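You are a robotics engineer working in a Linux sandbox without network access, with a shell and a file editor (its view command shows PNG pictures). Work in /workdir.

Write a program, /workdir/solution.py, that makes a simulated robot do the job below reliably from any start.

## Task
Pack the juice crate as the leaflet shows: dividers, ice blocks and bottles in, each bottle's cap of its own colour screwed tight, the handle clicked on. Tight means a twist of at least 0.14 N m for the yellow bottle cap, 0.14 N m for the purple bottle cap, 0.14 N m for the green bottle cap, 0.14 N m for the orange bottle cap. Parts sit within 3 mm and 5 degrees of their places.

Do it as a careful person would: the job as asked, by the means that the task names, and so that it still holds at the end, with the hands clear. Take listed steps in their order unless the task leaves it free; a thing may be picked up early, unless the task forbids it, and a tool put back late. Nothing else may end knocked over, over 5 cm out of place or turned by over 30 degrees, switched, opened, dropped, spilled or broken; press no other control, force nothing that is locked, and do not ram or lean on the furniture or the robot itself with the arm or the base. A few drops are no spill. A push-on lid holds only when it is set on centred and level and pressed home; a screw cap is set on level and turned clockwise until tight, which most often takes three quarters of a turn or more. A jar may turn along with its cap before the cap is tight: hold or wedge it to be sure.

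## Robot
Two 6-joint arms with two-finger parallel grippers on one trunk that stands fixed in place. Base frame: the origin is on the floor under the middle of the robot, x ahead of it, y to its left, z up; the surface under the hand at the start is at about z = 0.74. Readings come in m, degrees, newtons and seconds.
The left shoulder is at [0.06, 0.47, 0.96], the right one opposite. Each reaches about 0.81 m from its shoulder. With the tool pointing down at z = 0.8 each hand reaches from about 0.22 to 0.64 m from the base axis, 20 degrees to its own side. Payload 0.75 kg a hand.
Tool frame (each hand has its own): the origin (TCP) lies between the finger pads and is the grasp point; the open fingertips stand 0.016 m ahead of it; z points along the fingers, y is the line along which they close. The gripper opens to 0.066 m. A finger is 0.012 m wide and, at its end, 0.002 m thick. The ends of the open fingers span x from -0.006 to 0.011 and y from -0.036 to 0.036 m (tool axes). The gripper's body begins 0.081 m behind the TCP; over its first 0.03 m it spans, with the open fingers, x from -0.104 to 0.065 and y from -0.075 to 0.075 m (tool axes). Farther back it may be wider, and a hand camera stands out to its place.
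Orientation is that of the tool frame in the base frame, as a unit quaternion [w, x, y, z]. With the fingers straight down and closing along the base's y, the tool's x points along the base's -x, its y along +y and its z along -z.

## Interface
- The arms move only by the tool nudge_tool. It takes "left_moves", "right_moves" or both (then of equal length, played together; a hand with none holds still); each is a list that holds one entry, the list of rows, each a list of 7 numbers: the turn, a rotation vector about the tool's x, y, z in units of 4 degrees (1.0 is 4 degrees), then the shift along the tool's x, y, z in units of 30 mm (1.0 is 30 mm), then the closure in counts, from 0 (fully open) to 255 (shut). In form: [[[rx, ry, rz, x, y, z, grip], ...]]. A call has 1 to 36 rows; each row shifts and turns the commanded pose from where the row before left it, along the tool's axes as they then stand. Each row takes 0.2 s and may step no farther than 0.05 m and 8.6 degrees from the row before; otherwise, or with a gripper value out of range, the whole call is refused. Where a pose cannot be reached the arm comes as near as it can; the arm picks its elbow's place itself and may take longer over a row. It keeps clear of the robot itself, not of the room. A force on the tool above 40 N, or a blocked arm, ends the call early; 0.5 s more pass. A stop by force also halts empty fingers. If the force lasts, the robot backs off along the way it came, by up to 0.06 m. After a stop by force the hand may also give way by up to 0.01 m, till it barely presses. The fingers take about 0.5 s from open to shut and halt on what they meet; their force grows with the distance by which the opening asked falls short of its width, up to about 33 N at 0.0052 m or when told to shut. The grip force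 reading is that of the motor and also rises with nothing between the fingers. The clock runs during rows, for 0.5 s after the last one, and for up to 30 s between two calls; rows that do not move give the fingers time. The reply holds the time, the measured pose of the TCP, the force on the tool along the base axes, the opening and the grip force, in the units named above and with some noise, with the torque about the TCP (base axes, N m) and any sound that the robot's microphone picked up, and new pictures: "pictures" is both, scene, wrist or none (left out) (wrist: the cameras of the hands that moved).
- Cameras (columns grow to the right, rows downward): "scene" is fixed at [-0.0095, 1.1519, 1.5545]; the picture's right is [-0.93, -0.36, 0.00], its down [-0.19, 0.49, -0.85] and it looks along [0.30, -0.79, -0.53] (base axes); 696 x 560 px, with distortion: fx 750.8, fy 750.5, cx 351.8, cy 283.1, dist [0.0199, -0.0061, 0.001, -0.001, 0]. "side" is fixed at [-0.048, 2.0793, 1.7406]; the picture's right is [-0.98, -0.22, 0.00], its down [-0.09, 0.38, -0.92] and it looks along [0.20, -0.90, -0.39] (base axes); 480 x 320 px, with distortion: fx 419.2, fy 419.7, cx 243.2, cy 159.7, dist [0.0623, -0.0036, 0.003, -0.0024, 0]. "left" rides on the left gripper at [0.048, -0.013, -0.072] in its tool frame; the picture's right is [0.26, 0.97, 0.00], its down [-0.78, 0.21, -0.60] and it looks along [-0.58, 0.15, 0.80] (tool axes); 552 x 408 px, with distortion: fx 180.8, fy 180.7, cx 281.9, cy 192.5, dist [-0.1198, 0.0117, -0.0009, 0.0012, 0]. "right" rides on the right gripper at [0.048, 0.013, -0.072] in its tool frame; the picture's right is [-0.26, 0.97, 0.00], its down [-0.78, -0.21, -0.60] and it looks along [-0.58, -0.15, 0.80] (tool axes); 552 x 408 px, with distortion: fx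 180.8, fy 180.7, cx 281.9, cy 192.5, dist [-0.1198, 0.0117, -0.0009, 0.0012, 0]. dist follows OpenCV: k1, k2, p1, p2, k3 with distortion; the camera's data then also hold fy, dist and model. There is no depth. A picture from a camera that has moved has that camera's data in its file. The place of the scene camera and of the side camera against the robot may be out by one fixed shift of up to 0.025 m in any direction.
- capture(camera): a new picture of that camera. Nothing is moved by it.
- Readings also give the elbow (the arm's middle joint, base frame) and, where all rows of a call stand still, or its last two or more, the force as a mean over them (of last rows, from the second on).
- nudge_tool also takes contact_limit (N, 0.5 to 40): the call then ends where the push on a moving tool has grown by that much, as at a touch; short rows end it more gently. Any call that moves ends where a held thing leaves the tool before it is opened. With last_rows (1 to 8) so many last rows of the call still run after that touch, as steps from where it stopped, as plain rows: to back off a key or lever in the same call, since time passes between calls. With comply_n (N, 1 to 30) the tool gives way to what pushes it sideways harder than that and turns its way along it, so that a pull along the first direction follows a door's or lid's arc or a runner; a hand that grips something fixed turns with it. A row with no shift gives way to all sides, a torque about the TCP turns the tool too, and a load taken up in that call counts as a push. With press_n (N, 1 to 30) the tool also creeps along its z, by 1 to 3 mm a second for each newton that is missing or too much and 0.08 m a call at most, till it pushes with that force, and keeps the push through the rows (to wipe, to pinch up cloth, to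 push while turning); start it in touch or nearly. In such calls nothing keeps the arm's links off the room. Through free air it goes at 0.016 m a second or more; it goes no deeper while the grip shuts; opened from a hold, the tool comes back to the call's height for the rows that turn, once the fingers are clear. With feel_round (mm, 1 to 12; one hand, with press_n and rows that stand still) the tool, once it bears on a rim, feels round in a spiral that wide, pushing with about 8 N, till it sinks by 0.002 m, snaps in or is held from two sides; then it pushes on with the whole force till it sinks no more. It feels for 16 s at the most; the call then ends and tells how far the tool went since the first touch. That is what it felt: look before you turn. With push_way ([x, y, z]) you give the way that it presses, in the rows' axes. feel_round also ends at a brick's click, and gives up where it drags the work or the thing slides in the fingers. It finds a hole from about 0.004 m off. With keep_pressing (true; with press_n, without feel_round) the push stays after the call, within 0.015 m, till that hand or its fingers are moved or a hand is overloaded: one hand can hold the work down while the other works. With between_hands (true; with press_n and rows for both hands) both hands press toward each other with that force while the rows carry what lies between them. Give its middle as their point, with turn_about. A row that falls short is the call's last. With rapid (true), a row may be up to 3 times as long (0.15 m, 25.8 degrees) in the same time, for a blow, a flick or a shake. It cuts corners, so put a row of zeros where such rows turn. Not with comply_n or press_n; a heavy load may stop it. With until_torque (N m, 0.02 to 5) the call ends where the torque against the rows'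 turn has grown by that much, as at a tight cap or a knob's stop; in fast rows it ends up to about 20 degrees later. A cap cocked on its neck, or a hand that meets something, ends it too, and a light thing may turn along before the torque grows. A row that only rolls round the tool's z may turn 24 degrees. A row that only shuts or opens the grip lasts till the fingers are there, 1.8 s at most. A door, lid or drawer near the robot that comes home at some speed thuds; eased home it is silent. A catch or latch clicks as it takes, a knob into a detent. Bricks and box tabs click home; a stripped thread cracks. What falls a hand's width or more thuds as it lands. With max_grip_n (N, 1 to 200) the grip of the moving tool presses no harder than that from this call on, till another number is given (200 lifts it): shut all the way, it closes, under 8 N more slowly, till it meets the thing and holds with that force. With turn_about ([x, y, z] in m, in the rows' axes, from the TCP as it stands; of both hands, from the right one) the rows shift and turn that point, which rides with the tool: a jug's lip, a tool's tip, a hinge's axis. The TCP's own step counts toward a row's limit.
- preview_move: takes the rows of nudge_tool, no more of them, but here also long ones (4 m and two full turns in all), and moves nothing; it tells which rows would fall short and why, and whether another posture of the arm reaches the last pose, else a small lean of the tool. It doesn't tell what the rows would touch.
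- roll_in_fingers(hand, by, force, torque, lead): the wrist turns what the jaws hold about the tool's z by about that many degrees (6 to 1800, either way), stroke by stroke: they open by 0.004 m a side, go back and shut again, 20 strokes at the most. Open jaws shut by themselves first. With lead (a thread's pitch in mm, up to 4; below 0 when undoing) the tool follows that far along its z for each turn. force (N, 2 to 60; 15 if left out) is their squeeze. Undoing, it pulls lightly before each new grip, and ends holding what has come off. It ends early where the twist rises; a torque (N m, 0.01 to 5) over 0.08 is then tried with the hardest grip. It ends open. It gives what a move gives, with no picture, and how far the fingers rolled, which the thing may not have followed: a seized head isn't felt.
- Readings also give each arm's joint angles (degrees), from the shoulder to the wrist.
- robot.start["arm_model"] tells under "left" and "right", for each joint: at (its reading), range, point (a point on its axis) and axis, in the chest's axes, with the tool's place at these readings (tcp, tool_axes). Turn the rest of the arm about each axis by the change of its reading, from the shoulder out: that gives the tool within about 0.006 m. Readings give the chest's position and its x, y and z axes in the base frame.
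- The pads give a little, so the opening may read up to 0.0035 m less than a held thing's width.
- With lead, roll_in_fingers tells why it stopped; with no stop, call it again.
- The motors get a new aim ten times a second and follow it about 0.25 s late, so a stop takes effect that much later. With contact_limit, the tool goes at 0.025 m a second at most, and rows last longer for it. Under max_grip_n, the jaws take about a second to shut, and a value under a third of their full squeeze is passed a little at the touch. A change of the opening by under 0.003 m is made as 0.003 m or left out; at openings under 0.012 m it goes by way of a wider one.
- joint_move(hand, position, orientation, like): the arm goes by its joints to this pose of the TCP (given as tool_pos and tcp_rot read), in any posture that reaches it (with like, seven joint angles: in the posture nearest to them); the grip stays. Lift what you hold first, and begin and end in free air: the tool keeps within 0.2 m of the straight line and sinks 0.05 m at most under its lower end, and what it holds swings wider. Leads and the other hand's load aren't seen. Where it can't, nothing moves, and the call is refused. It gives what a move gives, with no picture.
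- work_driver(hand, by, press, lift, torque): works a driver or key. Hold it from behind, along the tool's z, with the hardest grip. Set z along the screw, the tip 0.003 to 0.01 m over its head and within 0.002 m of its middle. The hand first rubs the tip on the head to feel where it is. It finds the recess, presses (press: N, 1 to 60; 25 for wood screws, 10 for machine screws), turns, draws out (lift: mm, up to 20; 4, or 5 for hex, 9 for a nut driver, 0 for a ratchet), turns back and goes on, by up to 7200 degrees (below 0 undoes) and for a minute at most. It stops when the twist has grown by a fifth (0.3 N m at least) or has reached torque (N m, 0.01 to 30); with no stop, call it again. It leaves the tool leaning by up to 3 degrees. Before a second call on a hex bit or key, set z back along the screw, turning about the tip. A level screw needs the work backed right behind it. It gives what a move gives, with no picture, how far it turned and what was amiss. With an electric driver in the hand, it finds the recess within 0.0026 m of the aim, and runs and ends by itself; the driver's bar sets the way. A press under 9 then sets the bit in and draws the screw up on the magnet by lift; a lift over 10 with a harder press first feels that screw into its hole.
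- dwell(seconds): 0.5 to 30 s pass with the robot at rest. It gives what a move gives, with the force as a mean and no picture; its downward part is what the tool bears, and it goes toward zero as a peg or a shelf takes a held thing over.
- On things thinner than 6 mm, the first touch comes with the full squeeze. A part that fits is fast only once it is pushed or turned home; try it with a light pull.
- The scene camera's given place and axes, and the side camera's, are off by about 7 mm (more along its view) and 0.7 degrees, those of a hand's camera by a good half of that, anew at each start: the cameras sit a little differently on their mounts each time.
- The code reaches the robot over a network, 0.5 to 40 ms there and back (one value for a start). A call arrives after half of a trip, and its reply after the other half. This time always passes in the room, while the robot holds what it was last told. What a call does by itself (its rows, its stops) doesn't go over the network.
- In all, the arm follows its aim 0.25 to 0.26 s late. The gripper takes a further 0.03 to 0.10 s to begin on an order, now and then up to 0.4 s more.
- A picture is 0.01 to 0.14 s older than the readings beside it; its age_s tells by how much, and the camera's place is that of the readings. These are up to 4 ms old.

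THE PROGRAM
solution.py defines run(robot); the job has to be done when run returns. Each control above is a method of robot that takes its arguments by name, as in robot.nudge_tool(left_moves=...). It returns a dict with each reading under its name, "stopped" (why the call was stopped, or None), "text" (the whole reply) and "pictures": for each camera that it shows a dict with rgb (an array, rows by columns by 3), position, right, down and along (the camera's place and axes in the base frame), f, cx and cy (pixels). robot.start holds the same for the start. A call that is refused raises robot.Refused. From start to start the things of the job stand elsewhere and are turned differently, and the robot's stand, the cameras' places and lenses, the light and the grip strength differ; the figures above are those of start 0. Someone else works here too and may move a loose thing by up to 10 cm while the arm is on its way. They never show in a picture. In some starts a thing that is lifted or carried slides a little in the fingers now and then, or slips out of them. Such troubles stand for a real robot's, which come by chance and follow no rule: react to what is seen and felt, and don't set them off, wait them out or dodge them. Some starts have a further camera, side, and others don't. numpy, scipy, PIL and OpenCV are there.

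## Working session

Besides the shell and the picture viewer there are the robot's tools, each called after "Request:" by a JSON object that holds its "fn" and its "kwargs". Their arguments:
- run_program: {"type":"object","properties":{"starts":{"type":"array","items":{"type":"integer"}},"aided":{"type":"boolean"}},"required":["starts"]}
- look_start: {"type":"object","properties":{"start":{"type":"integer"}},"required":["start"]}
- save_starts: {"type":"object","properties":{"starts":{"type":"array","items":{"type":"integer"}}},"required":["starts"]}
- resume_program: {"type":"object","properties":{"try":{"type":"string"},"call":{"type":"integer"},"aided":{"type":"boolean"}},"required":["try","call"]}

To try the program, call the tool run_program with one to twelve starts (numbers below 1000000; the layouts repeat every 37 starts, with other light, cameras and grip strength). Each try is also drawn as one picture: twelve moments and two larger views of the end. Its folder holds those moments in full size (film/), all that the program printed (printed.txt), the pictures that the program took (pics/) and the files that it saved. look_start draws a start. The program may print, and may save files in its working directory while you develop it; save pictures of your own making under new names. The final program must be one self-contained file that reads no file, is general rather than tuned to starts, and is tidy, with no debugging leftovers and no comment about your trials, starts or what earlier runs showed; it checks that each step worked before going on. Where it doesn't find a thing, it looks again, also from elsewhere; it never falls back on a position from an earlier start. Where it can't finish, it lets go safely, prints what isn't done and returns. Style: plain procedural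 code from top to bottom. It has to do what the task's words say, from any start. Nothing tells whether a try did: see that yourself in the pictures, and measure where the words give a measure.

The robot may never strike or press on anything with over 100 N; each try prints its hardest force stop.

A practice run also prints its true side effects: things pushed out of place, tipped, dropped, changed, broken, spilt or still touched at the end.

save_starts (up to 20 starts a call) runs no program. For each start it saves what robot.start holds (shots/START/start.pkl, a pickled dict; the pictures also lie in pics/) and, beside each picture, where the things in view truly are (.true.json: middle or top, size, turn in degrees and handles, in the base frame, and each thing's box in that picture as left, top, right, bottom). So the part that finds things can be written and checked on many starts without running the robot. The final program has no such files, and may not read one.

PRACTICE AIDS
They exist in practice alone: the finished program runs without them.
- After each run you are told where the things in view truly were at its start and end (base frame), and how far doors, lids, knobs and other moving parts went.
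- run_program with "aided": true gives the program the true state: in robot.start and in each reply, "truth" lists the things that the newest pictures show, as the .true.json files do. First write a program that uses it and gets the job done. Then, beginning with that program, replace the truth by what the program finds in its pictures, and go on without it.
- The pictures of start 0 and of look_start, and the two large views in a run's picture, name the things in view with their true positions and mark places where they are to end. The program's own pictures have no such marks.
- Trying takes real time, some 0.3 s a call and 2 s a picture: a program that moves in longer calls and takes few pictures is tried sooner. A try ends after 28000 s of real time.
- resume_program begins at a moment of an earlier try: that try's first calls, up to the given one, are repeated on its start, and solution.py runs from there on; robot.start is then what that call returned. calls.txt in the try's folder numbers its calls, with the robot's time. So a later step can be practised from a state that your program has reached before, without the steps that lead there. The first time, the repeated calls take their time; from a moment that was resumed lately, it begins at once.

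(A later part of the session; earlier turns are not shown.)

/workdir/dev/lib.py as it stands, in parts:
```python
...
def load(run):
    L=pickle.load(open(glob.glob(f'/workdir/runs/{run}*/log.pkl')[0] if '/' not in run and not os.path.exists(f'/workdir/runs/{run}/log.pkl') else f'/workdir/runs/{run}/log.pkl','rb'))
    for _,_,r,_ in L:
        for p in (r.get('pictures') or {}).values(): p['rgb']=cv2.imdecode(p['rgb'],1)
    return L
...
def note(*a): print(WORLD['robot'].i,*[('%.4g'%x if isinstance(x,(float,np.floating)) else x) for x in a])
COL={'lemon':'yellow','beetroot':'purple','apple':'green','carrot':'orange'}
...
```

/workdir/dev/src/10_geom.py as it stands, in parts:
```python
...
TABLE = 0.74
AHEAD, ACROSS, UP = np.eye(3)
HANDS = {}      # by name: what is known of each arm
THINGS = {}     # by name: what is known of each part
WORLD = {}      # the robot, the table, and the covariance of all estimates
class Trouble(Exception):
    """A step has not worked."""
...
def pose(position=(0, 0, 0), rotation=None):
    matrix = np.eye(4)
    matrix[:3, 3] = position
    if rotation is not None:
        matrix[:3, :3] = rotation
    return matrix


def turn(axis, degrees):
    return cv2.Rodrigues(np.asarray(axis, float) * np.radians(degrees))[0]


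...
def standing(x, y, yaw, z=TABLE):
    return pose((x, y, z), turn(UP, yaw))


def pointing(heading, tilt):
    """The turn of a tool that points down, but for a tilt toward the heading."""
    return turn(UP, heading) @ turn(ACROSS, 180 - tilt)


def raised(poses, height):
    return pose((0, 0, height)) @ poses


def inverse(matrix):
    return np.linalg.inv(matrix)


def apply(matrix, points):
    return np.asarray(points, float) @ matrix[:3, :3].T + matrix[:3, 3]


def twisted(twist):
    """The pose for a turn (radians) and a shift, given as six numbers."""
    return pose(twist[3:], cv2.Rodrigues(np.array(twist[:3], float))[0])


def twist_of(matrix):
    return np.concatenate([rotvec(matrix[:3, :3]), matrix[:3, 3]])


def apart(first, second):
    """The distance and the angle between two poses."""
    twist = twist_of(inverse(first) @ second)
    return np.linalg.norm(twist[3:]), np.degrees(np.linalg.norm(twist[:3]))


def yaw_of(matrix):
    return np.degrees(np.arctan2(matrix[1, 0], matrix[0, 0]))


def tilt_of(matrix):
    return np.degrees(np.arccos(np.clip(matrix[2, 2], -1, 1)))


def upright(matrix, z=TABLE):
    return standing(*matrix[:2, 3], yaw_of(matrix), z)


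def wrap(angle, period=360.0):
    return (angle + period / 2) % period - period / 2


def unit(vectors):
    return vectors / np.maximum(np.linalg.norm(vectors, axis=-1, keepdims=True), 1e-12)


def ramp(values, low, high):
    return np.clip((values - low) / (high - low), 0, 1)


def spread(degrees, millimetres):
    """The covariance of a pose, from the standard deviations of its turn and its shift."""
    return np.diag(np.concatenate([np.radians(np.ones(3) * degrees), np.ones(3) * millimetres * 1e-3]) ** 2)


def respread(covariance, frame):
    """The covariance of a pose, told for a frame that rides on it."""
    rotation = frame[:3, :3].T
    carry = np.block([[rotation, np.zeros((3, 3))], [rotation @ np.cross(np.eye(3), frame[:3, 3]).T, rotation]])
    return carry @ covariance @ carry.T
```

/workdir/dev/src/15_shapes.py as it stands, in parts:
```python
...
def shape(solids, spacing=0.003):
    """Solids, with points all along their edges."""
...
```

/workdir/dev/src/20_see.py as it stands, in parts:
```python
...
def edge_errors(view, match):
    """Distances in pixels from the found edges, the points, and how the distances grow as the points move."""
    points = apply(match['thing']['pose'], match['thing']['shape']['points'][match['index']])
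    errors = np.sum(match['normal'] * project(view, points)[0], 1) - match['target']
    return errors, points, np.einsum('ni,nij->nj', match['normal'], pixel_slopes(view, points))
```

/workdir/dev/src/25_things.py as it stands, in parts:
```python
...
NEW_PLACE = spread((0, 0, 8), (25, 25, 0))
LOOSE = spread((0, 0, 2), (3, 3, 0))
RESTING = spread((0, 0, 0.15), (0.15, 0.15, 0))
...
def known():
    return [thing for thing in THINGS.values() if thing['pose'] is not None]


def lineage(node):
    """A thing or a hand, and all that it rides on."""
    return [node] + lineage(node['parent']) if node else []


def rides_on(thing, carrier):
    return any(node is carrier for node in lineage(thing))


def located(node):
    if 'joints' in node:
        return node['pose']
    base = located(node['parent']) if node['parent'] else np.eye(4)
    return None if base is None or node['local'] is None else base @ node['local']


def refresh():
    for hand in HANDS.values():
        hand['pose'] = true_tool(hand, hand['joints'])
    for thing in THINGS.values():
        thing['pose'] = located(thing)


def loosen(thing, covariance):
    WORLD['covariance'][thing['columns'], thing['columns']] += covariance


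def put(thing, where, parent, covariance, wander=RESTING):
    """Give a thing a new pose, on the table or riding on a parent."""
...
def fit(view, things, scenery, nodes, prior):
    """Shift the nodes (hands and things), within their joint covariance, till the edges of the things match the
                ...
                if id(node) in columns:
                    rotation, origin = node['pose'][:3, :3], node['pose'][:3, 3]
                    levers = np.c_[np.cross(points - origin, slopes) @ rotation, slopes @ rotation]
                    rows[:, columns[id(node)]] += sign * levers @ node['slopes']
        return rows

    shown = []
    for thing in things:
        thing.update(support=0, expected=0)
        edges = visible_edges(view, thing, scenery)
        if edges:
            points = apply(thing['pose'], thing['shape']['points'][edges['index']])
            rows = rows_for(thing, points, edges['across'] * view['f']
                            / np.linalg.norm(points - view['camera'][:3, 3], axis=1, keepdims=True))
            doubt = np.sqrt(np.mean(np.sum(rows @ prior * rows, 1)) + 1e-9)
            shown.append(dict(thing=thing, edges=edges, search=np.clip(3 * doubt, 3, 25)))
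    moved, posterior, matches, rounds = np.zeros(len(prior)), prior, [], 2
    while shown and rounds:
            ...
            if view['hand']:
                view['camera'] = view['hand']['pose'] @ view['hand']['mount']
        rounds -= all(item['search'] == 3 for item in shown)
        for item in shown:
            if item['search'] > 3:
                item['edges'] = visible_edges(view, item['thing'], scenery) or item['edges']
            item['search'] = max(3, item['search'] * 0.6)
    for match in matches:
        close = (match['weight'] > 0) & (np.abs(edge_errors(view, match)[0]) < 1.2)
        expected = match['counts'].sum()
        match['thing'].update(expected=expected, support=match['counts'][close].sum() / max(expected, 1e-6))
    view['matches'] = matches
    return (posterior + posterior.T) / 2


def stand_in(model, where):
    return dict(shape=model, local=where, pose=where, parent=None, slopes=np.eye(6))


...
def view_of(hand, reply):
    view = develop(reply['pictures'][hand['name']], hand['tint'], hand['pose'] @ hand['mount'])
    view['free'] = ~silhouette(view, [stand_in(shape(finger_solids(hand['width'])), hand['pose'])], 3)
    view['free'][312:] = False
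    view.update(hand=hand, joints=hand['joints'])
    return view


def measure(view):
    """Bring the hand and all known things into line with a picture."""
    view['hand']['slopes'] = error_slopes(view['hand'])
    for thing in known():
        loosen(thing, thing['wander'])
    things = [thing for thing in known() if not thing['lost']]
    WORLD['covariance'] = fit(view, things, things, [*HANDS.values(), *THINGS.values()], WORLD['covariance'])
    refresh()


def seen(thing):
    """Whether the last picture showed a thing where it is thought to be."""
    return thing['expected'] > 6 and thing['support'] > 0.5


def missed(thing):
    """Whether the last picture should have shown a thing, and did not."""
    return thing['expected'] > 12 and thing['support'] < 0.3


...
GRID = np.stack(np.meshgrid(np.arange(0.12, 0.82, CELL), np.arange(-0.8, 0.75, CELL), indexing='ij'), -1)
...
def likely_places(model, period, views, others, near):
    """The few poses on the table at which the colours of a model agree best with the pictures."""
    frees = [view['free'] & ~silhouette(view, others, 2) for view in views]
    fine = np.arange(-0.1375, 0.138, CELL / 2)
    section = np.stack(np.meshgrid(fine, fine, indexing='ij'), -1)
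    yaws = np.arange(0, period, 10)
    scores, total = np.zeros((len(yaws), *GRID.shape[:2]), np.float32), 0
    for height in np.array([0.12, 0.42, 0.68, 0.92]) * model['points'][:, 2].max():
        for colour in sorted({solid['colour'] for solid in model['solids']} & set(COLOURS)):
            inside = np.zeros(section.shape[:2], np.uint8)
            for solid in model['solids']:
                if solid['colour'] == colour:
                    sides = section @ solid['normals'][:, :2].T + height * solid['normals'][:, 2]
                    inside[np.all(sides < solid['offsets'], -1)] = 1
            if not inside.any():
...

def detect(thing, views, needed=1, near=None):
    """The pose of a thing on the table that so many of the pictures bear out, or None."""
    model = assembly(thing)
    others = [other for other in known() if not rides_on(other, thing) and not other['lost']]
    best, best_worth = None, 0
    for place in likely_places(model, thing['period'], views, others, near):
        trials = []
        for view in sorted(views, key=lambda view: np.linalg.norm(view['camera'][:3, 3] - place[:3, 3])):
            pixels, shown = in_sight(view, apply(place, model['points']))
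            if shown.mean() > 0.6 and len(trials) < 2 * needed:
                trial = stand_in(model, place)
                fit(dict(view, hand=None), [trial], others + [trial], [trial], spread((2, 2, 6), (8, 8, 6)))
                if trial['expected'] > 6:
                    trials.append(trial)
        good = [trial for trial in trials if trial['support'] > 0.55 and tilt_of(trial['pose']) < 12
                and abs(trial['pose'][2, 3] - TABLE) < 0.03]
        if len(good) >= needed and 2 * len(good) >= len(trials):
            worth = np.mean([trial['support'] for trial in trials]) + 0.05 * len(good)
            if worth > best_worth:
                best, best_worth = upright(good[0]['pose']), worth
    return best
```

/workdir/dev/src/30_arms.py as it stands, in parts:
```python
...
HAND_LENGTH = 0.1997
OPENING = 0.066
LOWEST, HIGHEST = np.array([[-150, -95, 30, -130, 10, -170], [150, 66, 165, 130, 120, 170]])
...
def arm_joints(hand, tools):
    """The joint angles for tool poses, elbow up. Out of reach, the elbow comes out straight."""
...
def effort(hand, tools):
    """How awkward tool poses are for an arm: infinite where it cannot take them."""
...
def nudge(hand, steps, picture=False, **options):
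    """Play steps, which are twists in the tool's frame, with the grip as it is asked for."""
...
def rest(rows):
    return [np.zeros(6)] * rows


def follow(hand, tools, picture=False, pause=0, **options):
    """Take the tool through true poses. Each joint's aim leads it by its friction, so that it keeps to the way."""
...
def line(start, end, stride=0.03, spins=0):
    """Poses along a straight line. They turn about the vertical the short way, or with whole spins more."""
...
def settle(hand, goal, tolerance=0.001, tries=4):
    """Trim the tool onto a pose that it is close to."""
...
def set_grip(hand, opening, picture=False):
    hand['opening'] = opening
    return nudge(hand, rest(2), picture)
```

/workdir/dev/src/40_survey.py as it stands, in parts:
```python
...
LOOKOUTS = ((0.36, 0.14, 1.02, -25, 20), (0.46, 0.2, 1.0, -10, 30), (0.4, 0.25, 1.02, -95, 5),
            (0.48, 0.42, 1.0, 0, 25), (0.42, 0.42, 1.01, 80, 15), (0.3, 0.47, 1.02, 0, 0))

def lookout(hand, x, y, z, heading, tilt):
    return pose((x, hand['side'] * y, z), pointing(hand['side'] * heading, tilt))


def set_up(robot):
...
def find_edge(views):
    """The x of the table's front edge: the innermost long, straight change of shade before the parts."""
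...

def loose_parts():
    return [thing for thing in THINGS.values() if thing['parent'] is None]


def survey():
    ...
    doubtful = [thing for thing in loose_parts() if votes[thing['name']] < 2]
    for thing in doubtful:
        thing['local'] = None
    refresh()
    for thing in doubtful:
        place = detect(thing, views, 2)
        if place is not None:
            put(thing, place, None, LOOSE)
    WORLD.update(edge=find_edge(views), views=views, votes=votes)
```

View /workdir/start0/pics/000_scene.png

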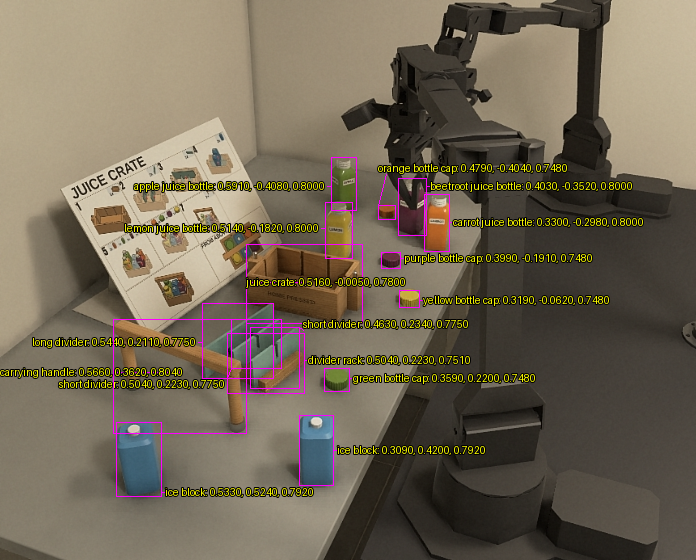

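```bash
cd /workdir/dev; cat > src/50_plan.py <<'E'


# ---------------------------------------------------------------- keeping clear

def lattice(xs, ys, zs):
    return np.stack(np.meshgrid(xs, ys, zs), -1).reshape(-1, 3) * 1e-3


HAND_BODY = np.vstack([lattice((-34, 0, 34), np.linspace(-78, 78, 9), [-67]),
                       lattice((48, 68), (-30, 0, 30), (-63, -95)),
                       lattice((-55, -82, -110), (-34, 0, 34), (-85, -150)),
                       lattice((-42, 42), (-42, 42), (-160, -240))])


def hand_points(opening):
    """Points all over a hand, in the tool's frame."""
    points = [HAND_BODY]
    for z in (16, 8, 0, -10, -22, -36, -52):
        back, front, inner, outer = [np.interp(z, (-36, 16), ends)
                                     for ends in ((-21, -1.5), (18, 8), (5, 0), (25, 2))]
        ys = opening * 500 + np.array([inner, outer])
        points.append(lattice((back, (back + front) / 2, front), np.r_[-ys, ys], [z]))
    return np.vstack(points)


def outline(thing):
    """Some hundred points on a thing, in its own frame."""
    points = thing['shape']['points']
    return points[np.unique(np.round(points / 0.012), axis=0, return_index=True)[1]]


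def carried(poses, points):
    """Points as they lie at each of many poses."""
    return points @ np.swapaxes(poses[..., :3, :3], -1, -2) + poses[..., None, :3, 3]


def gap_to(thing, points):
    """How far each set of points stays from a thing."""
    frame, blocks = upright(thing['pose'], thing['pose'][2, 3]), np.array(thing['blocks']) * 1e-3
    if tilt_of(thing['pose']) > 20:
        body = apply(inverse(frame) @ thing['pose'], thing['shape']['points'])
        blocks = [(*(body.max(0) + body.min(0))[:2] / 2, *np.ptp(body, axis=0)[:2] / 2, 0, body[:, 2].max())]
    local, gap = apply(inverse(frame), points), np.inf
    for x, y, half_length, half_width, radius, top in blocks:
        along = np.abs(local[..., 0] - x) - half_length + radius
        across = np.abs(local[..., 1] - y) - half_width + radius
        aside = np.hypot(np.maximum(along, 0), np.maximum(across, 0)) + np.minimum(np.maximum(along, across), 0)
        gap = np.minimum(gap, np.maximum(aside - radius, local[..., 2] - top))
    return gap.min(-1)


def leaflet_gap(points):
    """How far each set of points stays from the space behind the parts, where the leaflet may lean."""
    depth = np.interp(points[..., 1], GRID[0, :, 1], WORLD['depth'])
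    return (depth + 0.45 * (points[..., 2] - TABLE) - points[..., 0]).min(-1)


def obstacles(without=None):
    """The things that stand about, but for one and all that rides on it."""
    return [thing for thing in known() if 'joints' not in lineage(thing)[-1] and not rides_on(thing, without)]


def can_set_aside(thing):
    return thing['parent'] is None and thing['kind'] not in ('crate', 'rack')


def top_of(thing):
    return apply(thing['pose'], thing['shape']['points'])[:, 2].max()


def crowding(points, things, subject):
    """The cost of having sets of points among things, and for each set the things that would have to go first."""
    cost = 4 * ramp(leaflet_gap(points), 0.0, -0.02) + np.where(leaflet_gap(points) < -0.035, np.inf, 0)
    blockers = [[] for _ in points]
    for thing in things:
        gap = gap_to(thing, points)
        if can_set_aside(thing) and thing is not subject:
            cost += 1.5 * ramp(gap, 0.02, 0.005) + 4 * (gap < 0.005)
            for i in np.flatnonzero(gap < 0.005):
                blockers[i].append(thing)
        else:
            cost += (thing is not subject) * ramp(gap, 0.008, 0.001) + np.where(gap < 0.001, np.inf, 0)
    return cost, blockers


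def within_reach(hand, tools):
    """Tool poses, drawn in toward the shoulder as far as the arm needs."""
    tools = np.array(tools)
    wrists = tools[:, :3, 3] - HAND_LENGTH * tools[:, :3, 2] - hand['shoulder']
    allowed = np.sqrt(np.maximum(0.596 ** 2 - wrists[:, 2] ** 2, 0.01))
    excess = np.maximum(np.linalg.norm(wrists[:, :2], axis=1) - allowed, 0)
    tools[:, :2, 3] -= unit(wrists[:, :2]) * excess[:, None]
    return tools


def route(hand, goal):
    """The lowest way to a tool pose that keeps the hand, and what it holds, well clear."""
    start, held = hand['pose'], hand['held']
    points = hand_points(max(hand['width'], hand['opening']))
    if held:
        points = np.vstack([points, apply(held['local'], outline(held))])
    now = np.clip(arm_joints(hand, start), LOWEST, HIGHEST)
    best, best_cost = None, np.inf
    for level in min(start[2, 3], goal[2, 3]) + np.arange(0, 0.25, 0.02):
        first, second = (raised(end, max(level - end[2, 3], 0)) for end in (start, goal))
        for spins in (0, -1, 1):
            tools = line(start, first, 0.02) + line(first, second, 0.03, spins) + line(second, goal, 0.02)
            tools = within_reach(hand, tools)
            joints = np.vstack([now, arm_joints(hand, tools)])
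            if np.any((joints < LOWEST - 6) | (joints > HIGHEST + 6)) or np.abs(np.diff(joints, axis=0)).max() > 50:
                continue
            swept = carried(tools, points)
            gaps = np.min([gap_to(thing, swept) for thing in obstacles()] + [swept[..., 2].min(1) - TABLE + 0.01], 0)
            cost = (0.05 * len(tools) + np.sum(ramp(gaps, 0.028, 0) ** 2) + 30 * np.sum(ramp(gaps, 0.006, -0.01))
                    + np.sum(ramp(leaflet_gap(swept), 0.01, -0.03)))
            if cost < best_cost:
                best, best_cost = tools, cost
    if best is None:
        raise Trouble('the %s arm finds no way' % hand['name'])
    return list(best)


# ---------------------------------------------------------------- choosing how to take a thing

PAD = np.array([0.003, 0, 0.0095])
HOVER = 0.045
ALL_ROUND, LENGTHWISE, CROSSWISE = range(0, 360, 15), (0, 180), (90, 270)

# For each kind: where the pads may take it (mm), the headings of the tool, the width there (mm), and a cost.
HOLDS = dict(
    crate=[((x, y, 54), LENGTHWISE, 10, abs(x) / 60) for x in (-62, -45, -12, 0, 12, 45, 62) for y in (-59.6, 59.6)]
    + [((x, y, 54), CROSSWISE, 10, 1.5) for x in (-88.2, 88.2) for y in (-34, 34)]
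    + [((x, 0, 57), LENGTHWISE, 27.6, 1.5) for x in (-108, 108)],
    short=[((x, 0, 49), LENGTHWISE, 5.1, abs(x) / 20) for x in (-26, -12, 12, 26)],
    long=[((x, 0, 49), LENGTHWISE, 5.1, abs(x) / 20) for x in (-10, 0, 10)],
    ice=[((0, 0, 80), LENGTHWISE + CROSSWISE, 47, 0)],
    bottle=[((0, 0, 114), ALL_ROUND, 32, 0)],
    cap=[((0, 0, 10.5), ALL_ROUND, 39.2, 0)],
    handle=[((x, 0, 117), LENGTHWISE, 20.4, abs(x) / 10) for x in (-15, 0, 15)])


def holds_of(thing):
    """The ways to take a thing: the tool's pose in the thing's frame, the width between the pads, and a cost."""
    return [dict(tool=pose(np.array(point) * 1e-3, pointing(heading, tilt)) @ pose(-PAD), width=width * 1e-3,
                 cost=cost + (tilt / 30) ** 2)
            for point, headings, width, cost in HOLDS[thing['kind']]
            for heading in headings for tilt in (0, 10, 20, 30, 40, 50)]


def hand_cost(tools, holds, room, subject, things):
    """The cost of a hand at each of these holds, with its fingers open by room a side, and what is in its way."""
    points = np.array([apply(tool, hand_points(min(hold['width'] + 2 * room, OPENING)))
                       for tool, hold in zip(tools, holds)])
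    cost, blockers = crowding(points, things, subject)
    return cost + np.where(points[..., 2].min(1) < TABLE + 0.0015, np.inf, 0), blockers


def headroom(thing, target):
    """How far over its target a thing clears all that stands near."""
    body = apply(target, outline(thing)) * (1, 1, 0)
    tops = [top_of(other) for other in obstacles(thing) if gap_to(other, body) < 0.03]
    return max(max(tops, default=0) + 0.015 - target[2, 3], 0.03)


def best_plan(thing, targets, costs=None, start=None):
    """The best hand, hold and target for bringing a thing to one of the targets, or None."""
    holds = holds_of(thing)
    tools = np.array([hold['tool'] for hold in holds])
    subject = dict(thing, pose=thing['pose'] if start is None else start)
    others = obstacles(thing) if start is None else []
    picks = subject['pose'] @ tools
    taking, in_way = hand_cost(picks, holds, 0.008, subject, others + [subject])
    taking += [hold['cost'] for hold in holds]
    best = dict(cost=np.inf)
    for target, extra in zip(targets, np.zeros(len(targets)) if costs is None else costs):
        places, rise = target @ tools, headroom(thing, target)
        for hand in HANDS.values():
            cost = (taking + extra + effort(hand, picks) + effort(hand, places)
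                    + (effort(hand, raised(picks, HOVER)) + effort(hand, raised(places, rise))) / 4)
            chosen = np.flatnonzero(cost < best['cost'])
            if len(chosen):
                leaving, beside = hand_cost(places[chosen], [holds[i] for i in chosen], 0.004, None, obstacles(thing))
                i = np.argmin(cost[chosen] + leaving)
                if cost[chosen[i]] + leaving[i] < best['cost']:
                    best = dict(cost=cost[chosen[i]] + leaving[i], hand=hand, hold=holds[chosen[i]], target=target,
                                blockers=in_way[chosen[i]] + beside[i])
    return best if 'hand' in best else None


def free_spots(thing, avoid):
    """Poses on the table where a thing stands free and within easy reach, with their costs."""
    plan = GRID[::3, ::3].reshape(-1, 2)
    plan = plan[(plan[:, 0] > WORLD['edge'] + 0.03) & (plan[:, 0] < 0.58) & (np.abs(plan[:, 1]) < 0.56)]
    shoulders = np.array([hand['shoulder'][:2] for hand in HANDS.values()])
    distances = np.linalg.norm(plan[:, None] - shoulders, axis=2)
    body = outline(thing)
    body = np.c_[cv2.convexHull(body[:, :2].astype(np.float32))[:, 0], ][:, [0, 1, 1]] * (1, 1, 0)
    body = np.vstack([body * share for share in (0.2, 0.6, 1)])
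    spots, costs = [], []
    for yaw in yaw_of(thing['pose']) + np.arange(0, thing['period'], 30):
        points = apply(standing(0, 0, yaw), body) + np.c_[plan, np.zeros(len(plan))][:, None]
        gap = np.min([gap_to(other, points) - 0.04 * (other['kind'] == 'crate') for other in obstacles(thing) + avoid], 0)
        common = (3 * ramp(gap, 0.07, 0.02) + np.where(gap < 0.015, np.inf, 0)
                  + 3 * np.linalg.norm(plan - thing['pose'][:2, 3], axis=1)
                  + np.where(points[..., 0].min(1) < WORLD['edge'] + 0.02, np.inf, 0)
                  + np.where(leaflet_gap(points) < 0.02, np.inf, 0))
        for distance in distances.T:
            cost = common + 3 * ramp(distance, 0.45, 0.6) + 3 * ramp(distance, 0.3, 0.2)
            for _ in range(3):
                i = cost.argmin()
                if np.isfinite(cost[i]):
                    spots.append(standing(*plan[i], yaw))
                    costs.append(cost[i])
                cost[np.linalg.norm(plan - plan[i], axis=1) < 0.07] = np.inf
    return spots, costs
E
python - <<'E'
import re
p='/workdir/dev/src/40_survey.py';s=open(p).read()
s=s.replace("(0.48, 0.42, 1.0, 0, 25), (0.42, 0.42, 1.01, 80, 15), (0.3, 0.47, 1.02, 0, 0))","(0.44, 0.36, 1.02, -5, 20), (0.42, 0.32, 1.02, 80, 10), (0.3, 0.42, 1.03, -15, 8))")
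s=s.replace("""def loose_parts():""",'''def find_depth():
    """For each y, an x up to which the table is known to be free of the leaflet."""
    depth = np.full(GRID.shape[1], 0.61)
    for thing in known():
        points = apply(thing['pose'], outline(thing))
        near = np.abs(GRID[0, :, 1, None] - points[:, 1]) < 0.1
        depth = np.maximum(depth, (near * (points[:, 0] + 0.015 - 0.45 * (points[:, 2] - TABLE))).max(1))
    return depth


def loose_parts():''')
s=s.replace("WORLD.update(edge=find_edge(views), views=views, votes=votes)","WORLD.update(edge=find_edge(views), depth=find_depth())")
open(p,'w').write(s)
E
cat >> lib.py <<'E'
TRUTHS=pickle.load(open('/workdir/dev/truths.pkl','rb'))
_start=pickle.load(open('/workdir/shots/0/start.pkl','rb'))
def from_truth(k,edge=None):
    class R: start=_start;i=0
    set_up(R);ice=iter(('first ice block','second ice block'));T=TRUTHS[k]
    for x in T:
        n=x['name']
        name='crate' if n=='juice crate' else 'rack' if 'rack' in n else 'handle' if 'handle' in n else next(ice) if n=='ice block' else n.replace(' bottle','') if n.endswith('cap') else COL[n.split()[0]]+' bottle' if n.endswith('bottle') else None
        if name: put(THINGS[name],standing(*x['centre'][:2],x['yaw']),None,LOOSE)
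    WORLD.update(edge=edge or min(0.3,min(t['pose'][0,3] for t in known())-0.06),depth=find_depth())
    for h in HANDS.values(): h['joints']=arm_joints(h,lookout(h,*LOOKOUTS[-1]))
    refresh()
def plan_view(scale=400,extra=()):
    im=np.full((int(.65*scale),int(1.4*scale),3),255,np.uint8)
    P=lambda p:np.c_[(0.7-p[:,1])*scale,(0.8-p[:,0])*scale].astype(np.int32)
    C=dict(wood=(170,120,60),teal=(0,150,140),blue=(40,110,220),white=(200,200,200),steel=(90,90,90),green=(60,170,30),yellow=(220,200,0),purple=(140,30,130),orange=(255,120,0))
    cv2.polylines(im,[P(np.c_[WORLD['depth'],GRID[0,:,1]])],False,(200,0,0));cv2.polylines(im,[P(np.array([[WORLD['edge'],-1],[WORLD['edge'],1]]))],False,(0,0,0))
    for t in list(known())+list(extra):
        for i,s in enumerate(t['shape']['solids']):
            cv2.polylines(im,[cv2.convexHull(P(apply(t['pose'],s['edges'][:,0])))],True,C[s['colour']])
    return im
E
python -c "
from lib import *
for k in range(20):
    from_truth(k); print(k,[n for n,t in THINGS.items() if t['pose'] is None],'%.2f'%WORLD['edge'],end='; ')
"; cat ut.py | head -20
```

```text
0 [] 0.25; 1 [] 0.23; 2 [] 0.24; 3 ['rack', 'first short divider', 'second short divider', 'long divider'] 0.24; 4 [] 0.26; 5 [] 0.22; 6 [] 0.24; 7 [] 0.24; 8 ['rack', 'first short divider', 'second short divider', 'long divider'] 0.30; 9 [] 0.25; 10 [] 0.24; 11 [] 0.29; 12 ['rack', 'first short divider', 'second short divider', 'long divider'] 0.24; 13 [] 0.27; 14 [] 0.21; 15 [] 0.18; 16 [] 0.28; 17 [] 0.22; 18 [] 0.26; 19 [] 0.28; import pickle,cv2,numpy as np,json
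def load(run): return pickle.load(open(f'/workdir/runs/{run}/log.pkl','rb'))
def sheet(ims,cols,scale=1,name='/workdir/v/a.png'):
    ims=[cv2.resize(i,None,fx=scale,fy=scale,interpolation=cv2.INTER_CUBIC) if scale!=1 else i for i in ims]
    h=max(i.shape[0] for i in ims);w=max(i.shape[1] for i in ims)
    rows=(len(ims)+cols-1)//cols
    out=np.zeros((rows*h,cols*w,3),np.uint8)
    for k,i in enumerate(ims): out[k//cols*h:k//cols*h+i.shape[0],k%cols*w:k%cols*w+i.shape[1]]=i
    cv2.imwrite(name,out[:,:,::-1])
def proj(p,X):
    X=np.atleast_2d(X); R=np.array([p['right'],p['down'],p['along']]); c=(X-p['position'])@R.T
    x=c[:,0]/c[:,2];y=c[:,1]/c[:,2];k1,k2,p1,p2,k3=p['dist'];r2=x*x+y*y;g=1+k1*r2+k2*r2*r2+k3*r2**3
    return np.c_[p['f']*(x*g+2*p1*x*y+p2*(r2+2*x*x))+p['cx'],p['fy']*(y*g+p1*(r2+2*y*y)+2*p2*x*y)+p['cy']]
def ortho(p,z,x0,x1,y0,y1,res):
    xs=np.arange(x1,x0,-res);ys=np.arange(y1,y0,-res)
    Y,X=np.meshgrid(ys,xs)
    uv=proj(p,np.c_[X.ravel(),Y.ravel(),np.full(X.size,z)]).reshape(*X.shape,2).astype(np.float32)
    return cv2.remap(p['rgb'],uv[...,0],uv[...,1],cv2.INTER_LINEAR)
```

```bash
cd /workdir/dev; python - <<'E'
p='/workdir/dev/src/25_things.py';s=open(p).read()
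s=s.replace('''def located(node):''','''def is_lost(thing):
    return thing['pose'] is None or any(node.get('lost') for node in lineage(thing))


def located(node):''')
s=s.replace("things = [thing for thing in known() if not thing['lost']]","things = [thing for thing in known() if not is_lost(thing)]")
s=s.replace("if not rides_on(other, thing) and not other['lost']]","if not rides_on(other, thing) and not is_lost(other)]")
s=s.replace("    yaws = np.arange(0, period, 10)\n","    yaws = np.arange(-period / 2, period / 2, 10) + (0 if near is None else yaw_of(near))\n")
s=s.replace("""        close = (match['weight'] > 0) & (np.abs(edge_errors(view, match)[0]) < 1.2)
        expected = match['counts'].sum()
        match['thing'].update(expected=expected, support=match['counts'][close].sum() / max(expected, 1e-6))
""","""        errors = np.where(match['weight'] > 0, np.abs(edge_errors(view, match)[0]), 9)
        shares = match['counts'] / max(match['counts'].sum(), 1e-6)
        match['thing'].update(expected=match['counts'].sum(), support=shares @ (errors < 1.2),
                              sharpness=shares @ ramp(errors, 1.2, 0))
""")
s=s.replace("        thing.update(support=0, expected=0)\n","        thing.update(support=0, expected=0, sharpness=0)\n")
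s=s.replace('''def detect(thing, views''','''def recheck_yaw(thing, view):
    """A thing with round corners may fit fairly well at a wrong yaw: try others, and keep the best."""
    others = [other for other in known() if other is not thing and not is_lost(other)]
    trials = [stand_in(thing['shape'], thing['pose'] @ standing(0, 0, yaw, 0)) for yaw in (0, -18, 18, -36, 36)]
    for trial in trials:
        fit(dict(view, hand=None), [trial], others + [trial], [trial], spread((0.3, 0.3, 8), (2, 2, 0.5)))
    best = max(trials, key=lambda trial: trial['sharpness'])
    if apart(best['pose'], thing['pose'])[1] > 3:
        put(thing, upright(best['pose']), None, LOOSE)
        measure(view)


def detect(thing, views''')
open(p,'w').write(s)
p='/workdir/dev/src/50_plan.py';s=open(p).read()
s=s.replace("""    body = outline(thing)
    body = np.c_[cv2.convexHull(body[:, :2].astype(np.float32))[:, 0], ][:, [0, 1, 1]] * (1, 1, 0)
    body = np.vstack([body * share for share in (0.2, 0.6, 1)])
""","""    body = np.unique(np.round(outline(thing) * (100, 100, 0)) / 100, axis=0)
""")
s+='''

def slide_path(start, end):
    """Poses of a thing that slides over the table. It is well under way before it turns."""
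    yaw = wrap(yaw_of(end) - yaw_of(start))
    shares = np.linspace(0, 1, 3 + int(max(apart(start, end)[0] / 0.015, abs(yaw) / 4)))
    return np.array([standing(*(start + share * (end - start))[:2, 3], yaw_of(start) + yaw * ramp(share, 0.2, 1))
                     for share in shares])


def best_slide(thing, part, targets, costs):
    """The best hand, hold on a part of it, and target for sliding a thing over the table, or None."""
    holds = holds_of(part)
    tools = inverse(thing['pose']) @ part['pose'] @ np.array([hold['tool'] for hold in holds])
    own = [other for other in known() if rides_on(other, thing) and other is not part]
    taking, in_way = hand_cost(thing['pose'] @ tools, holds, 0.008, part, obstacles(thing) + own + [part])
    taking += [hold['cost'] for hold in holds]
    body, best = outline(thing), dict(cost=np.inf)
    for i in np.argsort(costs):
        if costs[i] >= best['cost']:
            break
        path = slide_path(thing['pose'], targets[i])
        swept = carried(path[1:], body).reshape(1, -1, 3)
        sweeping, touched = crowding(swept, obstacles(thing), None)
        for hand in HANDS.values():
            cost = (costs[i] + sweeping + taking + effort(hand, path[:, None] @ tools).max(0)
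                    + effort(hand, raised(path[[0, -1], None] @ tools, HOVER)).sum(0) / 4)
            for k in np.argsort(cost)[:6]:
                if cost[k] < best['cost']:
                    points = carried(path @ tools[k], hand_points(holds[k]['width'] + 0.008))
                    passing, beside = crowding(points.reshape(1, -1, 3), obstacles(thing), None)
                    if cost[k] + passing[0] < best['cost']:
                        best = dict(cost=cost[k] + passing[0], hand=hand, hold=holds[k], target=targets[i],
                                    blockers=in_way[k] + touched[0] + beside[0])
    return best if 'hand' in best else None
'''
open(p,'w').write(s)
p='/workdir/dev/lib.py';s=open(p).read()
s=s.replace("    WORLD.update(edge=edge or","""    if THINGS['rack']['pose'] is None:
        ld=[x for x in T if x['name']=='long divider'][0];sd=[x for x in T if x['name']=='short divider'][0]
        P=standing(*ld['centre'][:2],ld['yaw'])
        if apply(inverse(P),sd['centre'])[1]>0: P=P@standing(0,0,180,0)
        put(THINGS['rack'],P@pose((0,-0.042,0)),None,LOOSE)
    WORLD.update(edge=edge or""")
open(p,'w').write(s)
E
cat > src/60_moves.py <<'E'


# ---------------------------------------------------------------- looking while at work

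def observe(hand, reply=None):
    """Take in a picture, and look in it for whatever is no longer where it was."""
    reply = reply or nudge(hand, rest(1), True)
    view = view_of(hand, reply)
    covariance, errors = WORLD['covariance'].copy(), [other['errors'].copy() for other in HANDS.values()]
    places = [thing['local'] for thing in THINGS.values()]
    measure(view)
    gone = [thing for thing in loose_parts() if not is_lost(thing) and missed(thing)]
    if gone:
        note('gone', [(thing['name'], round(thing['support'], 2), round(thing['expected'])) for thing in gone])
        WORLD['covariance'] = covariance
        for other, earlier in zip(HANDS.values(), errors):
            other['errors'] = earlier
        for thing, place in zip(THINGS.values(), places):
            thing.update(local=place, lost=thing['lost'] or any(thing is other for other in gone))
        refresh()
        view = view_of(hand, reply)
        measure(view)
    for thing in loose_parts():
        place = detect(thing, [view], 1, thing['pose']) if is_lost(thing) else None
        if place is not None:
            note('found', thing['name'], place[:2, 3] * 1e3, 'was', thing['pose'] is not None and thing['pose'][:2, 3] * 1e3)
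            put(thing, place, None, NEW_PLACE)
            measure(view)
    return view


def search(thing):
    """Look for a lost thing, first from near where it was."""
    places = [(hand, lookout(hand, *place)) for hand in HANDS.values() if not hand['held'] for place in LOOKOUTS]
    if thing['pose'] is not None:
        places.sort(key=lambda place: np.linalg.norm(apply(place[1], (-0.05, 0, 0.25)) - thing['pose'][:3, 3]))
    views = []
    for hand, tool in places:
        if not is_lost(thing):
            return
        clear_the_way(hand)
        views.append(observe(hand, travel(hand, tool, True)))
    place = detect(thing, views)
    if place is not None:
        put(thing, place, None, NEW_PLACE)
    if is_lost(thing):
        raise Trouble('the %s is nowhere to be seen' % thing['name'])


# ---------------------------------------------------------------- taking and leaving things

IN_HAND = spread((0.6, 2, 0.8), (1.5, 0.3, 1.5))


def move(hand, tools, picture=False, **options):
    """Follow poses, and notice if what the hand holds slips out."""
    reply = follow(hand, tools, picture, 1, **options)
    check_hold(hand)
    return reply


def check_hold(hand):
    thing = hand['held']
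    if thing and hand['width'] < hand['held_width'] - max(0.003, hand['held_width'] / 5):
        put(thing, upright(thing['pose']), None, NEW_PLACE)
        thing['lost'] = True
        hand.update(held=None, load=0)
        raise Trouble('the %s has slipped out' % thing['name'])


def travel(hand, goal, picture=False):
    reply = move(hand, route(hand, goal), picture)
    if reply['stopped']:
        note(reply['stopped'])
        raise Trouble('the %s arm was stopped on its way' % hand['name'])
    return reply


def rise(hand, height, picture=False):
    return move(hand, within_reach(hand, line(hand['pose'], raised(hand['pose'], height), 0.012)), picture)


def clear_the_way(hand):
    """Take the other hand to its own side."""
    for other in HANDS.values():
        home = lookout(other, *LOOKOUTS[-1])
        if other is not hand and apart(other['pose'], home)[0] > 0.05:
            travel(other, home)


def reach_for(hand, thing, hold):
    """Bring the open fingers round a thing, once two pictures agree on where it is."""
    clear_the_way(hand)
    hand['opening'] = min(hold['width'] + 0.018, OPENING)
    planned, root = thing['pose'], lineage(thing)[-1]
    loosen(root, LOOSE)
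    view = observe(hand, travel(hand, raised(planned @ hold['tool'], HOVER), True))
    if thing['period'] == 90 and not is_lost(thing):
        recheck_yaw(thing, view)
    for _ in range(3):
        before = thing['pose']
        distance, angle = apart(planned, before)
        note('reach', thing['name'], hand['name'], 'support', thing['support'], thing['expected'], 'off', distance * 1e3, angle)
        if is_lost(thing) or distance > 0.02 or angle > 12 and thing['kind'] != 'cap':
            raise Trouble('the %s is not where it was' % thing['name'])
        height = top_of(thing) + 0.01 - (before @ hold['tool'])[2, 3] + 0.016
        loosen(root, LOOSE)
        observe(hand, move(hand, line(hand['pose'], raised(before @ hold['tool'], min(height, HOVER)), 0.01), True))
        if seen(thing) and apart(before, thing['pose'])[0] < 0.003:
            break
    else:
        root['lost'] = True
        raise Trouble('the %s cannot be made out' % thing['name'])
    goal = thing['pose'] @ hold['tool']
    settle(hand, pose((*goal[:2, 3], hand['pose'][2, 3]), goal[:3, :3]), 0.003, 2)
    reply = move(hand, line(hand['pose'], goal, 0.008), contact_limit=20)
    note('down', twist_of(inverse(goal) @ hand['pose'])[3:] * 1e3, reply['stopped'])
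    if reply['stopped']:
        raise Trouble('the fingers have met something beside the %s' % thing['name'])
    settle(hand, goal, 0.0015, 2)


def grip(hand, thing, hold):
    """Shut the fingers on a thing, and give the thing's pose as the pads have squared it."""
    set_grip(hand, 0)
    note('grip', hand['width'] * 1e3, twist_of(inverse(thing['pose'] @ hold['tool']) @ hand['pose'])[3:] * 1e3)
    if not -0.0045 < hand['width'] - hold['width'] < 0.003 or hand['width'] < 0.0015:
        set_grip(hand, min(hold['width'] + 0.018, OPENING))
        raise Trouble('the fingers have missed the %s' % thing['name'])
    hand['held_width'] = hand['width']
    off = twist_of(inverse(thing['pose'] @ hold['tool']) @ hand['pose']) * (0, 1, 0, 1, 0, 1)
    return hand['pose'] @ inverse(hold['tool'] @ twisted(off))


def take(hand, thing, hold):
    """Pick a thing up and see how it sits in the fingers."""
    reach_for(hand, thing, hold)
    where = grip(hand, thing, hold)
    frame = inverse(hand['pose'] @ pose(PAD)) @ where
    covariance = respread(IN_HAND, frame) + spread((0, 0, 3 * (thing['kind'] == 'bottle')), 0)
    put(thing, where, hand, covariance, covariance / 4)
    hand.update(held=thing, load=thing['mass'])
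    before = thing['local']
    observe(hand, rise(hand, 0.03, True))
    change = twist_of(thing['local'] @ inverse(before))
    note('lifted', thing['support'], thing['expected'], np.degrees(change[:3]), twist_of(inverse(before) @ thing['local'])[3:] * 1e3)


def tool_for(thing, where):
    """The tool pose that has a held thing at a pose."""
    return where @ inverse(thing['local'])


def let_go(hand, where, parent, covariance, wander=RESTING):
    """Open the fingers, leave the held thing at a pose, draw back and look."""
    thing = hand['held']
    hand.update(held=None, load=0)
    set_grip(hand, min(hand['held_width'] + 0.009, OPENING))
    put(thing, where, parent, covariance, wander)
    return observe(hand, rise(hand, HOVER, True))


def put_down(hand, target):
    thing = hand['held']
    observe(hand, travel(hand, raised(tool_for(thing, target), 0.025), True))
    move(hand, line(hand['pose'], raised(tool_for(thing, target), -0.002), 0.005), contact_limit=12)
    note('put down', thing['name'], (thing['pose'][:3, 3] - target[:3, 3]) * 1e3, tilt_of(thing['pose']))
    let_go(hand, upright(thing['pose']), None, LOOSE)


def set_aside(thing, avoid=(), depth=0):
    """Bring a thing to a free spot that is within easy reach."""
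    for _ in range(4):
        if is_lost(thing):
            search(thing)
        plan = best_plan(thing, *free_spots(thing, list(avoid)))
        if plan is None or depth > 2:
            break
        note('aside', thing['name'], plan['hand']['name'], plan['cost'], plan['target'][:2, 3], [b['name'] for b in plan['blockers']])
        if not plan['blockers']:
            take(plan['hand'], thing, plan['hold'])
            return put_down(plan['hand'], plan['target'])
        set_aside(plan['blockers'][0], [*avoid, thing], depth + 1)
    raise Trouble('there is no way to set the %s aside' % thing['name'])


def slide(thing, part, targets, costs):
    """Draw a thing over the table, by a part of it, to the best of the targets."""
    for _ in range(8):
        plan = best_slide(thing, part, targets, costs)
        if plan is None:
            break
        hand, target = plan['hand'], plan['target']
        note('slide', thing['name'], hand['name'], plan['cost'], target[:2, 3], yaw_of(thing['pose']), yaw_of(target), [b['name'] for b in plan['blockers']])
        if plan['blockers']:
            targets, costs = [target], [0]
            set_aside(plan['blockers'][0], [dict(thing, pose=step) for step in slide_path(thing['pose'], target)[::2]])
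            continue
        reach_for(hand, part, plan['hold'])
        tool = inverse(grip(hand, part, plan['hold']) @ inverse(part['pose']) @ thing['pose']) @ hand['pose']
        move(hand, list(raised(slide_path(thing['pose'], target)[1:] @ tool, 0.001)))
        put(thing, upright(hand['pose'] @ inverse(tool)), None, LOOSE * 4)
        set_grip(hand, plan['hold']['width'] + 0.012)
        observe(hand, rise(hand, HOVER, True))
        return note('slid', (thing['pose'][:2, 3] - target[:2, 3]) * 1e3, wrap(yaw_of(thing['pose']) - yaw_of(target)), thing['support'])
    raise Trouble('there is no way to move the %s' % thing['name'])
E
cat > src/70_job.py <<'E'


# ---------------------------------------------------------------- the job

FLOOR, RIM = 0.008, 0.066
CELLS = dict(green=(-0.057, 0.0285), orange=(0.057, 0.0285), yellow=(-0.057, -0.0285), purple=(0.057, -0.0285))


def crate_effort(where):
    """How awkward it is to screw the caps on with the crate at a pose."""
    tools = np.array([[where @ pose((x, y, 0.155), pointing(heading, 0)) for heading in range(0, 360, 90)]
                      for x, y in CELLS.values()])
    return np.min([effort(hand, tools).min(1) for hand in HANDS.values()], 0).sum() / 2


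def bring_crate_near():
    """Draw the crate to where both hands can work on it from above."""
    crate = THINGS['crate']
    corners = lattice((-93, 93), (-65, 65), [0])
    targets = [standing(x, y, yaw_of(crate['pose']) + change) for x in np.arange(0.29, 0.45, 0.015)
               for y in np.arange(-0.06, 0.061, 0.02) for change in range(-120, 121, 15)]
    targets = [target for target in targets if apply(target, corners)[:, 0].min() > WORLD['edge'] + 0.005]
    costs = [crate_effort(target) + apart(target, crate['pose'])[1] / 45 + 10 * abs(target[0, 3] - 0.35)
             + 10 * abs(target[1, 3]) for target in targets]
    slide(crate, crate, targets, costs)


def seats_for(thing):
    """The poses in the crate's frame where a thing may go."""
    if thing['kind'] == 'short':
        places, yaws = [(-0.0285, 0, FLOOR), (0.0285, 0, FLOOR)], (90, 270)
    elif thing['kind'] == 'ice':
        places, yaws = [(0, -0.0285, FLOOR), (0, 0.0285, FLOOR)], (0, 90, 180, 270)
    elif thing['kind'] == 'bottle':
        places, yaws = [(*CELLS[thing['name'].split()[0]], FLOOR)], (0, 90, 180, 270)
    else:
        places, yaws = [(0, 0, RIM if thing['kind'] == 'handle' else FLOOR)], (0, 180)
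    taken = [other['local'][:3, 3] for other in known() if other['kind'] == thing['kind'] and other['packed']]
    return [pose(place, turn(UP, yaw)) for place in places for yaw in yaws
            if all(np.linalg.norm(other - place) > 0.02 for other in taken)]
E
cat > mock.py <<'E'
from lib import *
import lib
G=vars(lib);N=dict(rows=0,gap=[],log=[])
def follow_(hand,tools,picture=False,pause=0,**o):
    tools=np.array(tools);J=arm_joints(hand,tools)
    if np.any((J<LOWEST-8)|(J>HIGHEST+8)): N['log'].append('LIMIT %s'%J[np.any((J<LOWEST-8)|(J>HIGHEST+8),1)][0])
    hand['joints']=J[-1];N['rows']+=len(tools);refresh();return dict(stopped=None)
def set_grip_(hand,opening,picture=False):
    hand['opening']=opening;hand['width']=opening or N['w']
def observe_(hand,reply=None):
    for t in known(): t.update(support=1,expected=50)
_grip=grip
def grip_(hand,thing,hold): N['w']=hold['width'];return _grip(hand,thing,hold)
_route=route
def route_(hand,goal):
    T=_route(hand,goal);p=hand_points(hand['opening'] or hand['width'])
    if hand['held']: p=np.vstack([p,apply(hand['held']['local'],outline(hand['held']))])
    g,n=min((gap_to(t,carried(np.array(T),p)).min(),t['name']) for t in obstacles())
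    if g<0.007: N['log'].append('GAP %.0f %s %s'%(g*1e3,n,hand['held'] and hand['held']['name']))
    return T
def note_(*a):
    if a[0] in N.get('show',()): N['log'].append(' '.join('%.3g'%x if isinstance(x,(float,np.floating)) else str(x) for x in a))
G.update(follow=follow_,set_grip=set_grip_,observe=observe_,grip=grip_,route=route_,note=note_,recheck_yaw=lambda *a:0)
E
cat > t9.py <<'E'
from mock import *
N['show']=('aside','slide');ims=[]
for k in map(int,sys.argv[1:]):
    from_truth(k);N['log']=[];t=time.time();old=[dict(x) for x in known()]
    try: bring_crate_near()
    except Trouble as e: N['log'].append('TROUBLE '+str(e))
    print(k,'%.0fs'%(time.time()-t),' | '.join(N['log']))
E
python t9.py 0 1 2 3 4 5 6 7 8 9 > /tmp/a & python t9.py 10 11 12 13 14 15 16 17 18 19 > /tmp/b; wait; cat /tmp/a /tmp/b | cut -c1-330
```

```text
0 2s slide crate right 3 [0.35 0.06] -179 -179 []
1 3s slide crate right 3.95 [0.43 0.  ] 80 95 []
2 3s slide crate left 4.99 [0.43 0.02] -87 -102 []
3 5s slide crate right 15.1 [ 0.37 -0.06] -87 -72 ['green bottle', 'purple cap'] | aside green bottle left 1.14 [0.32 0.24] [] | slide crate left 6.98 [ 0.37 -0.06] -87 -72 ['purple cap'] | aside purple cap left 1.33 [0.38 0.34] [] | slide crate left 1.48 [ 0.37 -0.06] -87 -72 []
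4 2s slide crate left 6.1 [0.44 0.  ] 90 90 []
5 6s slide crate left 10.4 [ 0.37 -0.06] 104 149 ['first ice block'] | aside first ice block left 1.25 [0.32 0.19] [] | slide crate left 2.34 [ 0.37 -0.06] 104 149 []
6 2s slide crate right 2.9 [0.41 0.  ] 87 87 []
7 3s slide crate right 5.65 [0.44 0.  ] -91 -91 []
8 2s slide crate right 17.8 [0.4  0.02] 39 99 ['purple cap', 'orange cap'] | aside purple cap left 1.22 [0.42 0.46] [] | slide crate right 9.25 [0.4  0.02] 39 99 ['orange cap'] | aside orange cap right 2.88 [ 0.36 -0.32] [] | slide crate right 3.75 [0.4  0.02] 39 99 []
9 2s slide crate left 3.09 [ 0.35 -0.06] -90 -90 []
10 1s slide crate left 2.2 [ 0.37 -0.06] -41 -26 []
11 1s slide crate left 1.1 [0.37 0.02] -88 -88 []
12 3s slide crate left 4.91 [0.44 0.  ] 89 89 []
13 5s slide crate right 18.6 [ 0.38 -0.06] -1 -16 ['first ice block', 'green cap', 'purple cap'] | aside first ice block right 1.58 [ 0.36 -0.5 ] [] | slide crate right 11.1 [ 0.38 -0.06] -1 -16 ['green cap', 'purple cap'] | aside green cap left 1.48 [0.33 0.19] [] | slide crate right 5.55 [ 0.38 -0.06] -1 -16 ['purple cap'] | a
14 6s slide crate left 11.5 [0.34 0.02] -71 4 ['purple cap'] | aside purple cap right 0.842 [ 0.35 -0.18] [] | slide crate left 3 [0.34 0.02] -71 4 []
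15 1s slide crate right 0.129 [0.35 0.  ] -101 -101 []
16 3s slide crate right 16.3 [ 0.41 -0.06] -89 -59 ['first ice block', 'second ice block'] | aside first ice block right 0.867 [ 0.33 -0.29] [] | slide crate right 6.7 [ 0.41 -0.06] -89 -59 ['second ice block'] | aside second ice block left 0.44 [0.33 0.18] [] | slide crate right 1.2 [ 0.41 -0.06] -89 -59 []
17 2s slide crate right 1.68 [0.38 0.  ] 75 105 []
18 4s slide crate left 8.65 [0.38 0.06] -156 -156 ['first ice block'] | aside first ice block right 1.16 [ 0.47 -0.27] [] | slide crate left 1.05 [0.38 0.06] -156 -156 []
19 2s slide crate left 7.55 [ 0.37 -0.04] -95 -95 ['green cap'] | aside green cap right 1.19 [ 0.36 -0.42] [] | slide crate left 0.743 [ 0.37 -0.04] -95 -95 []
```

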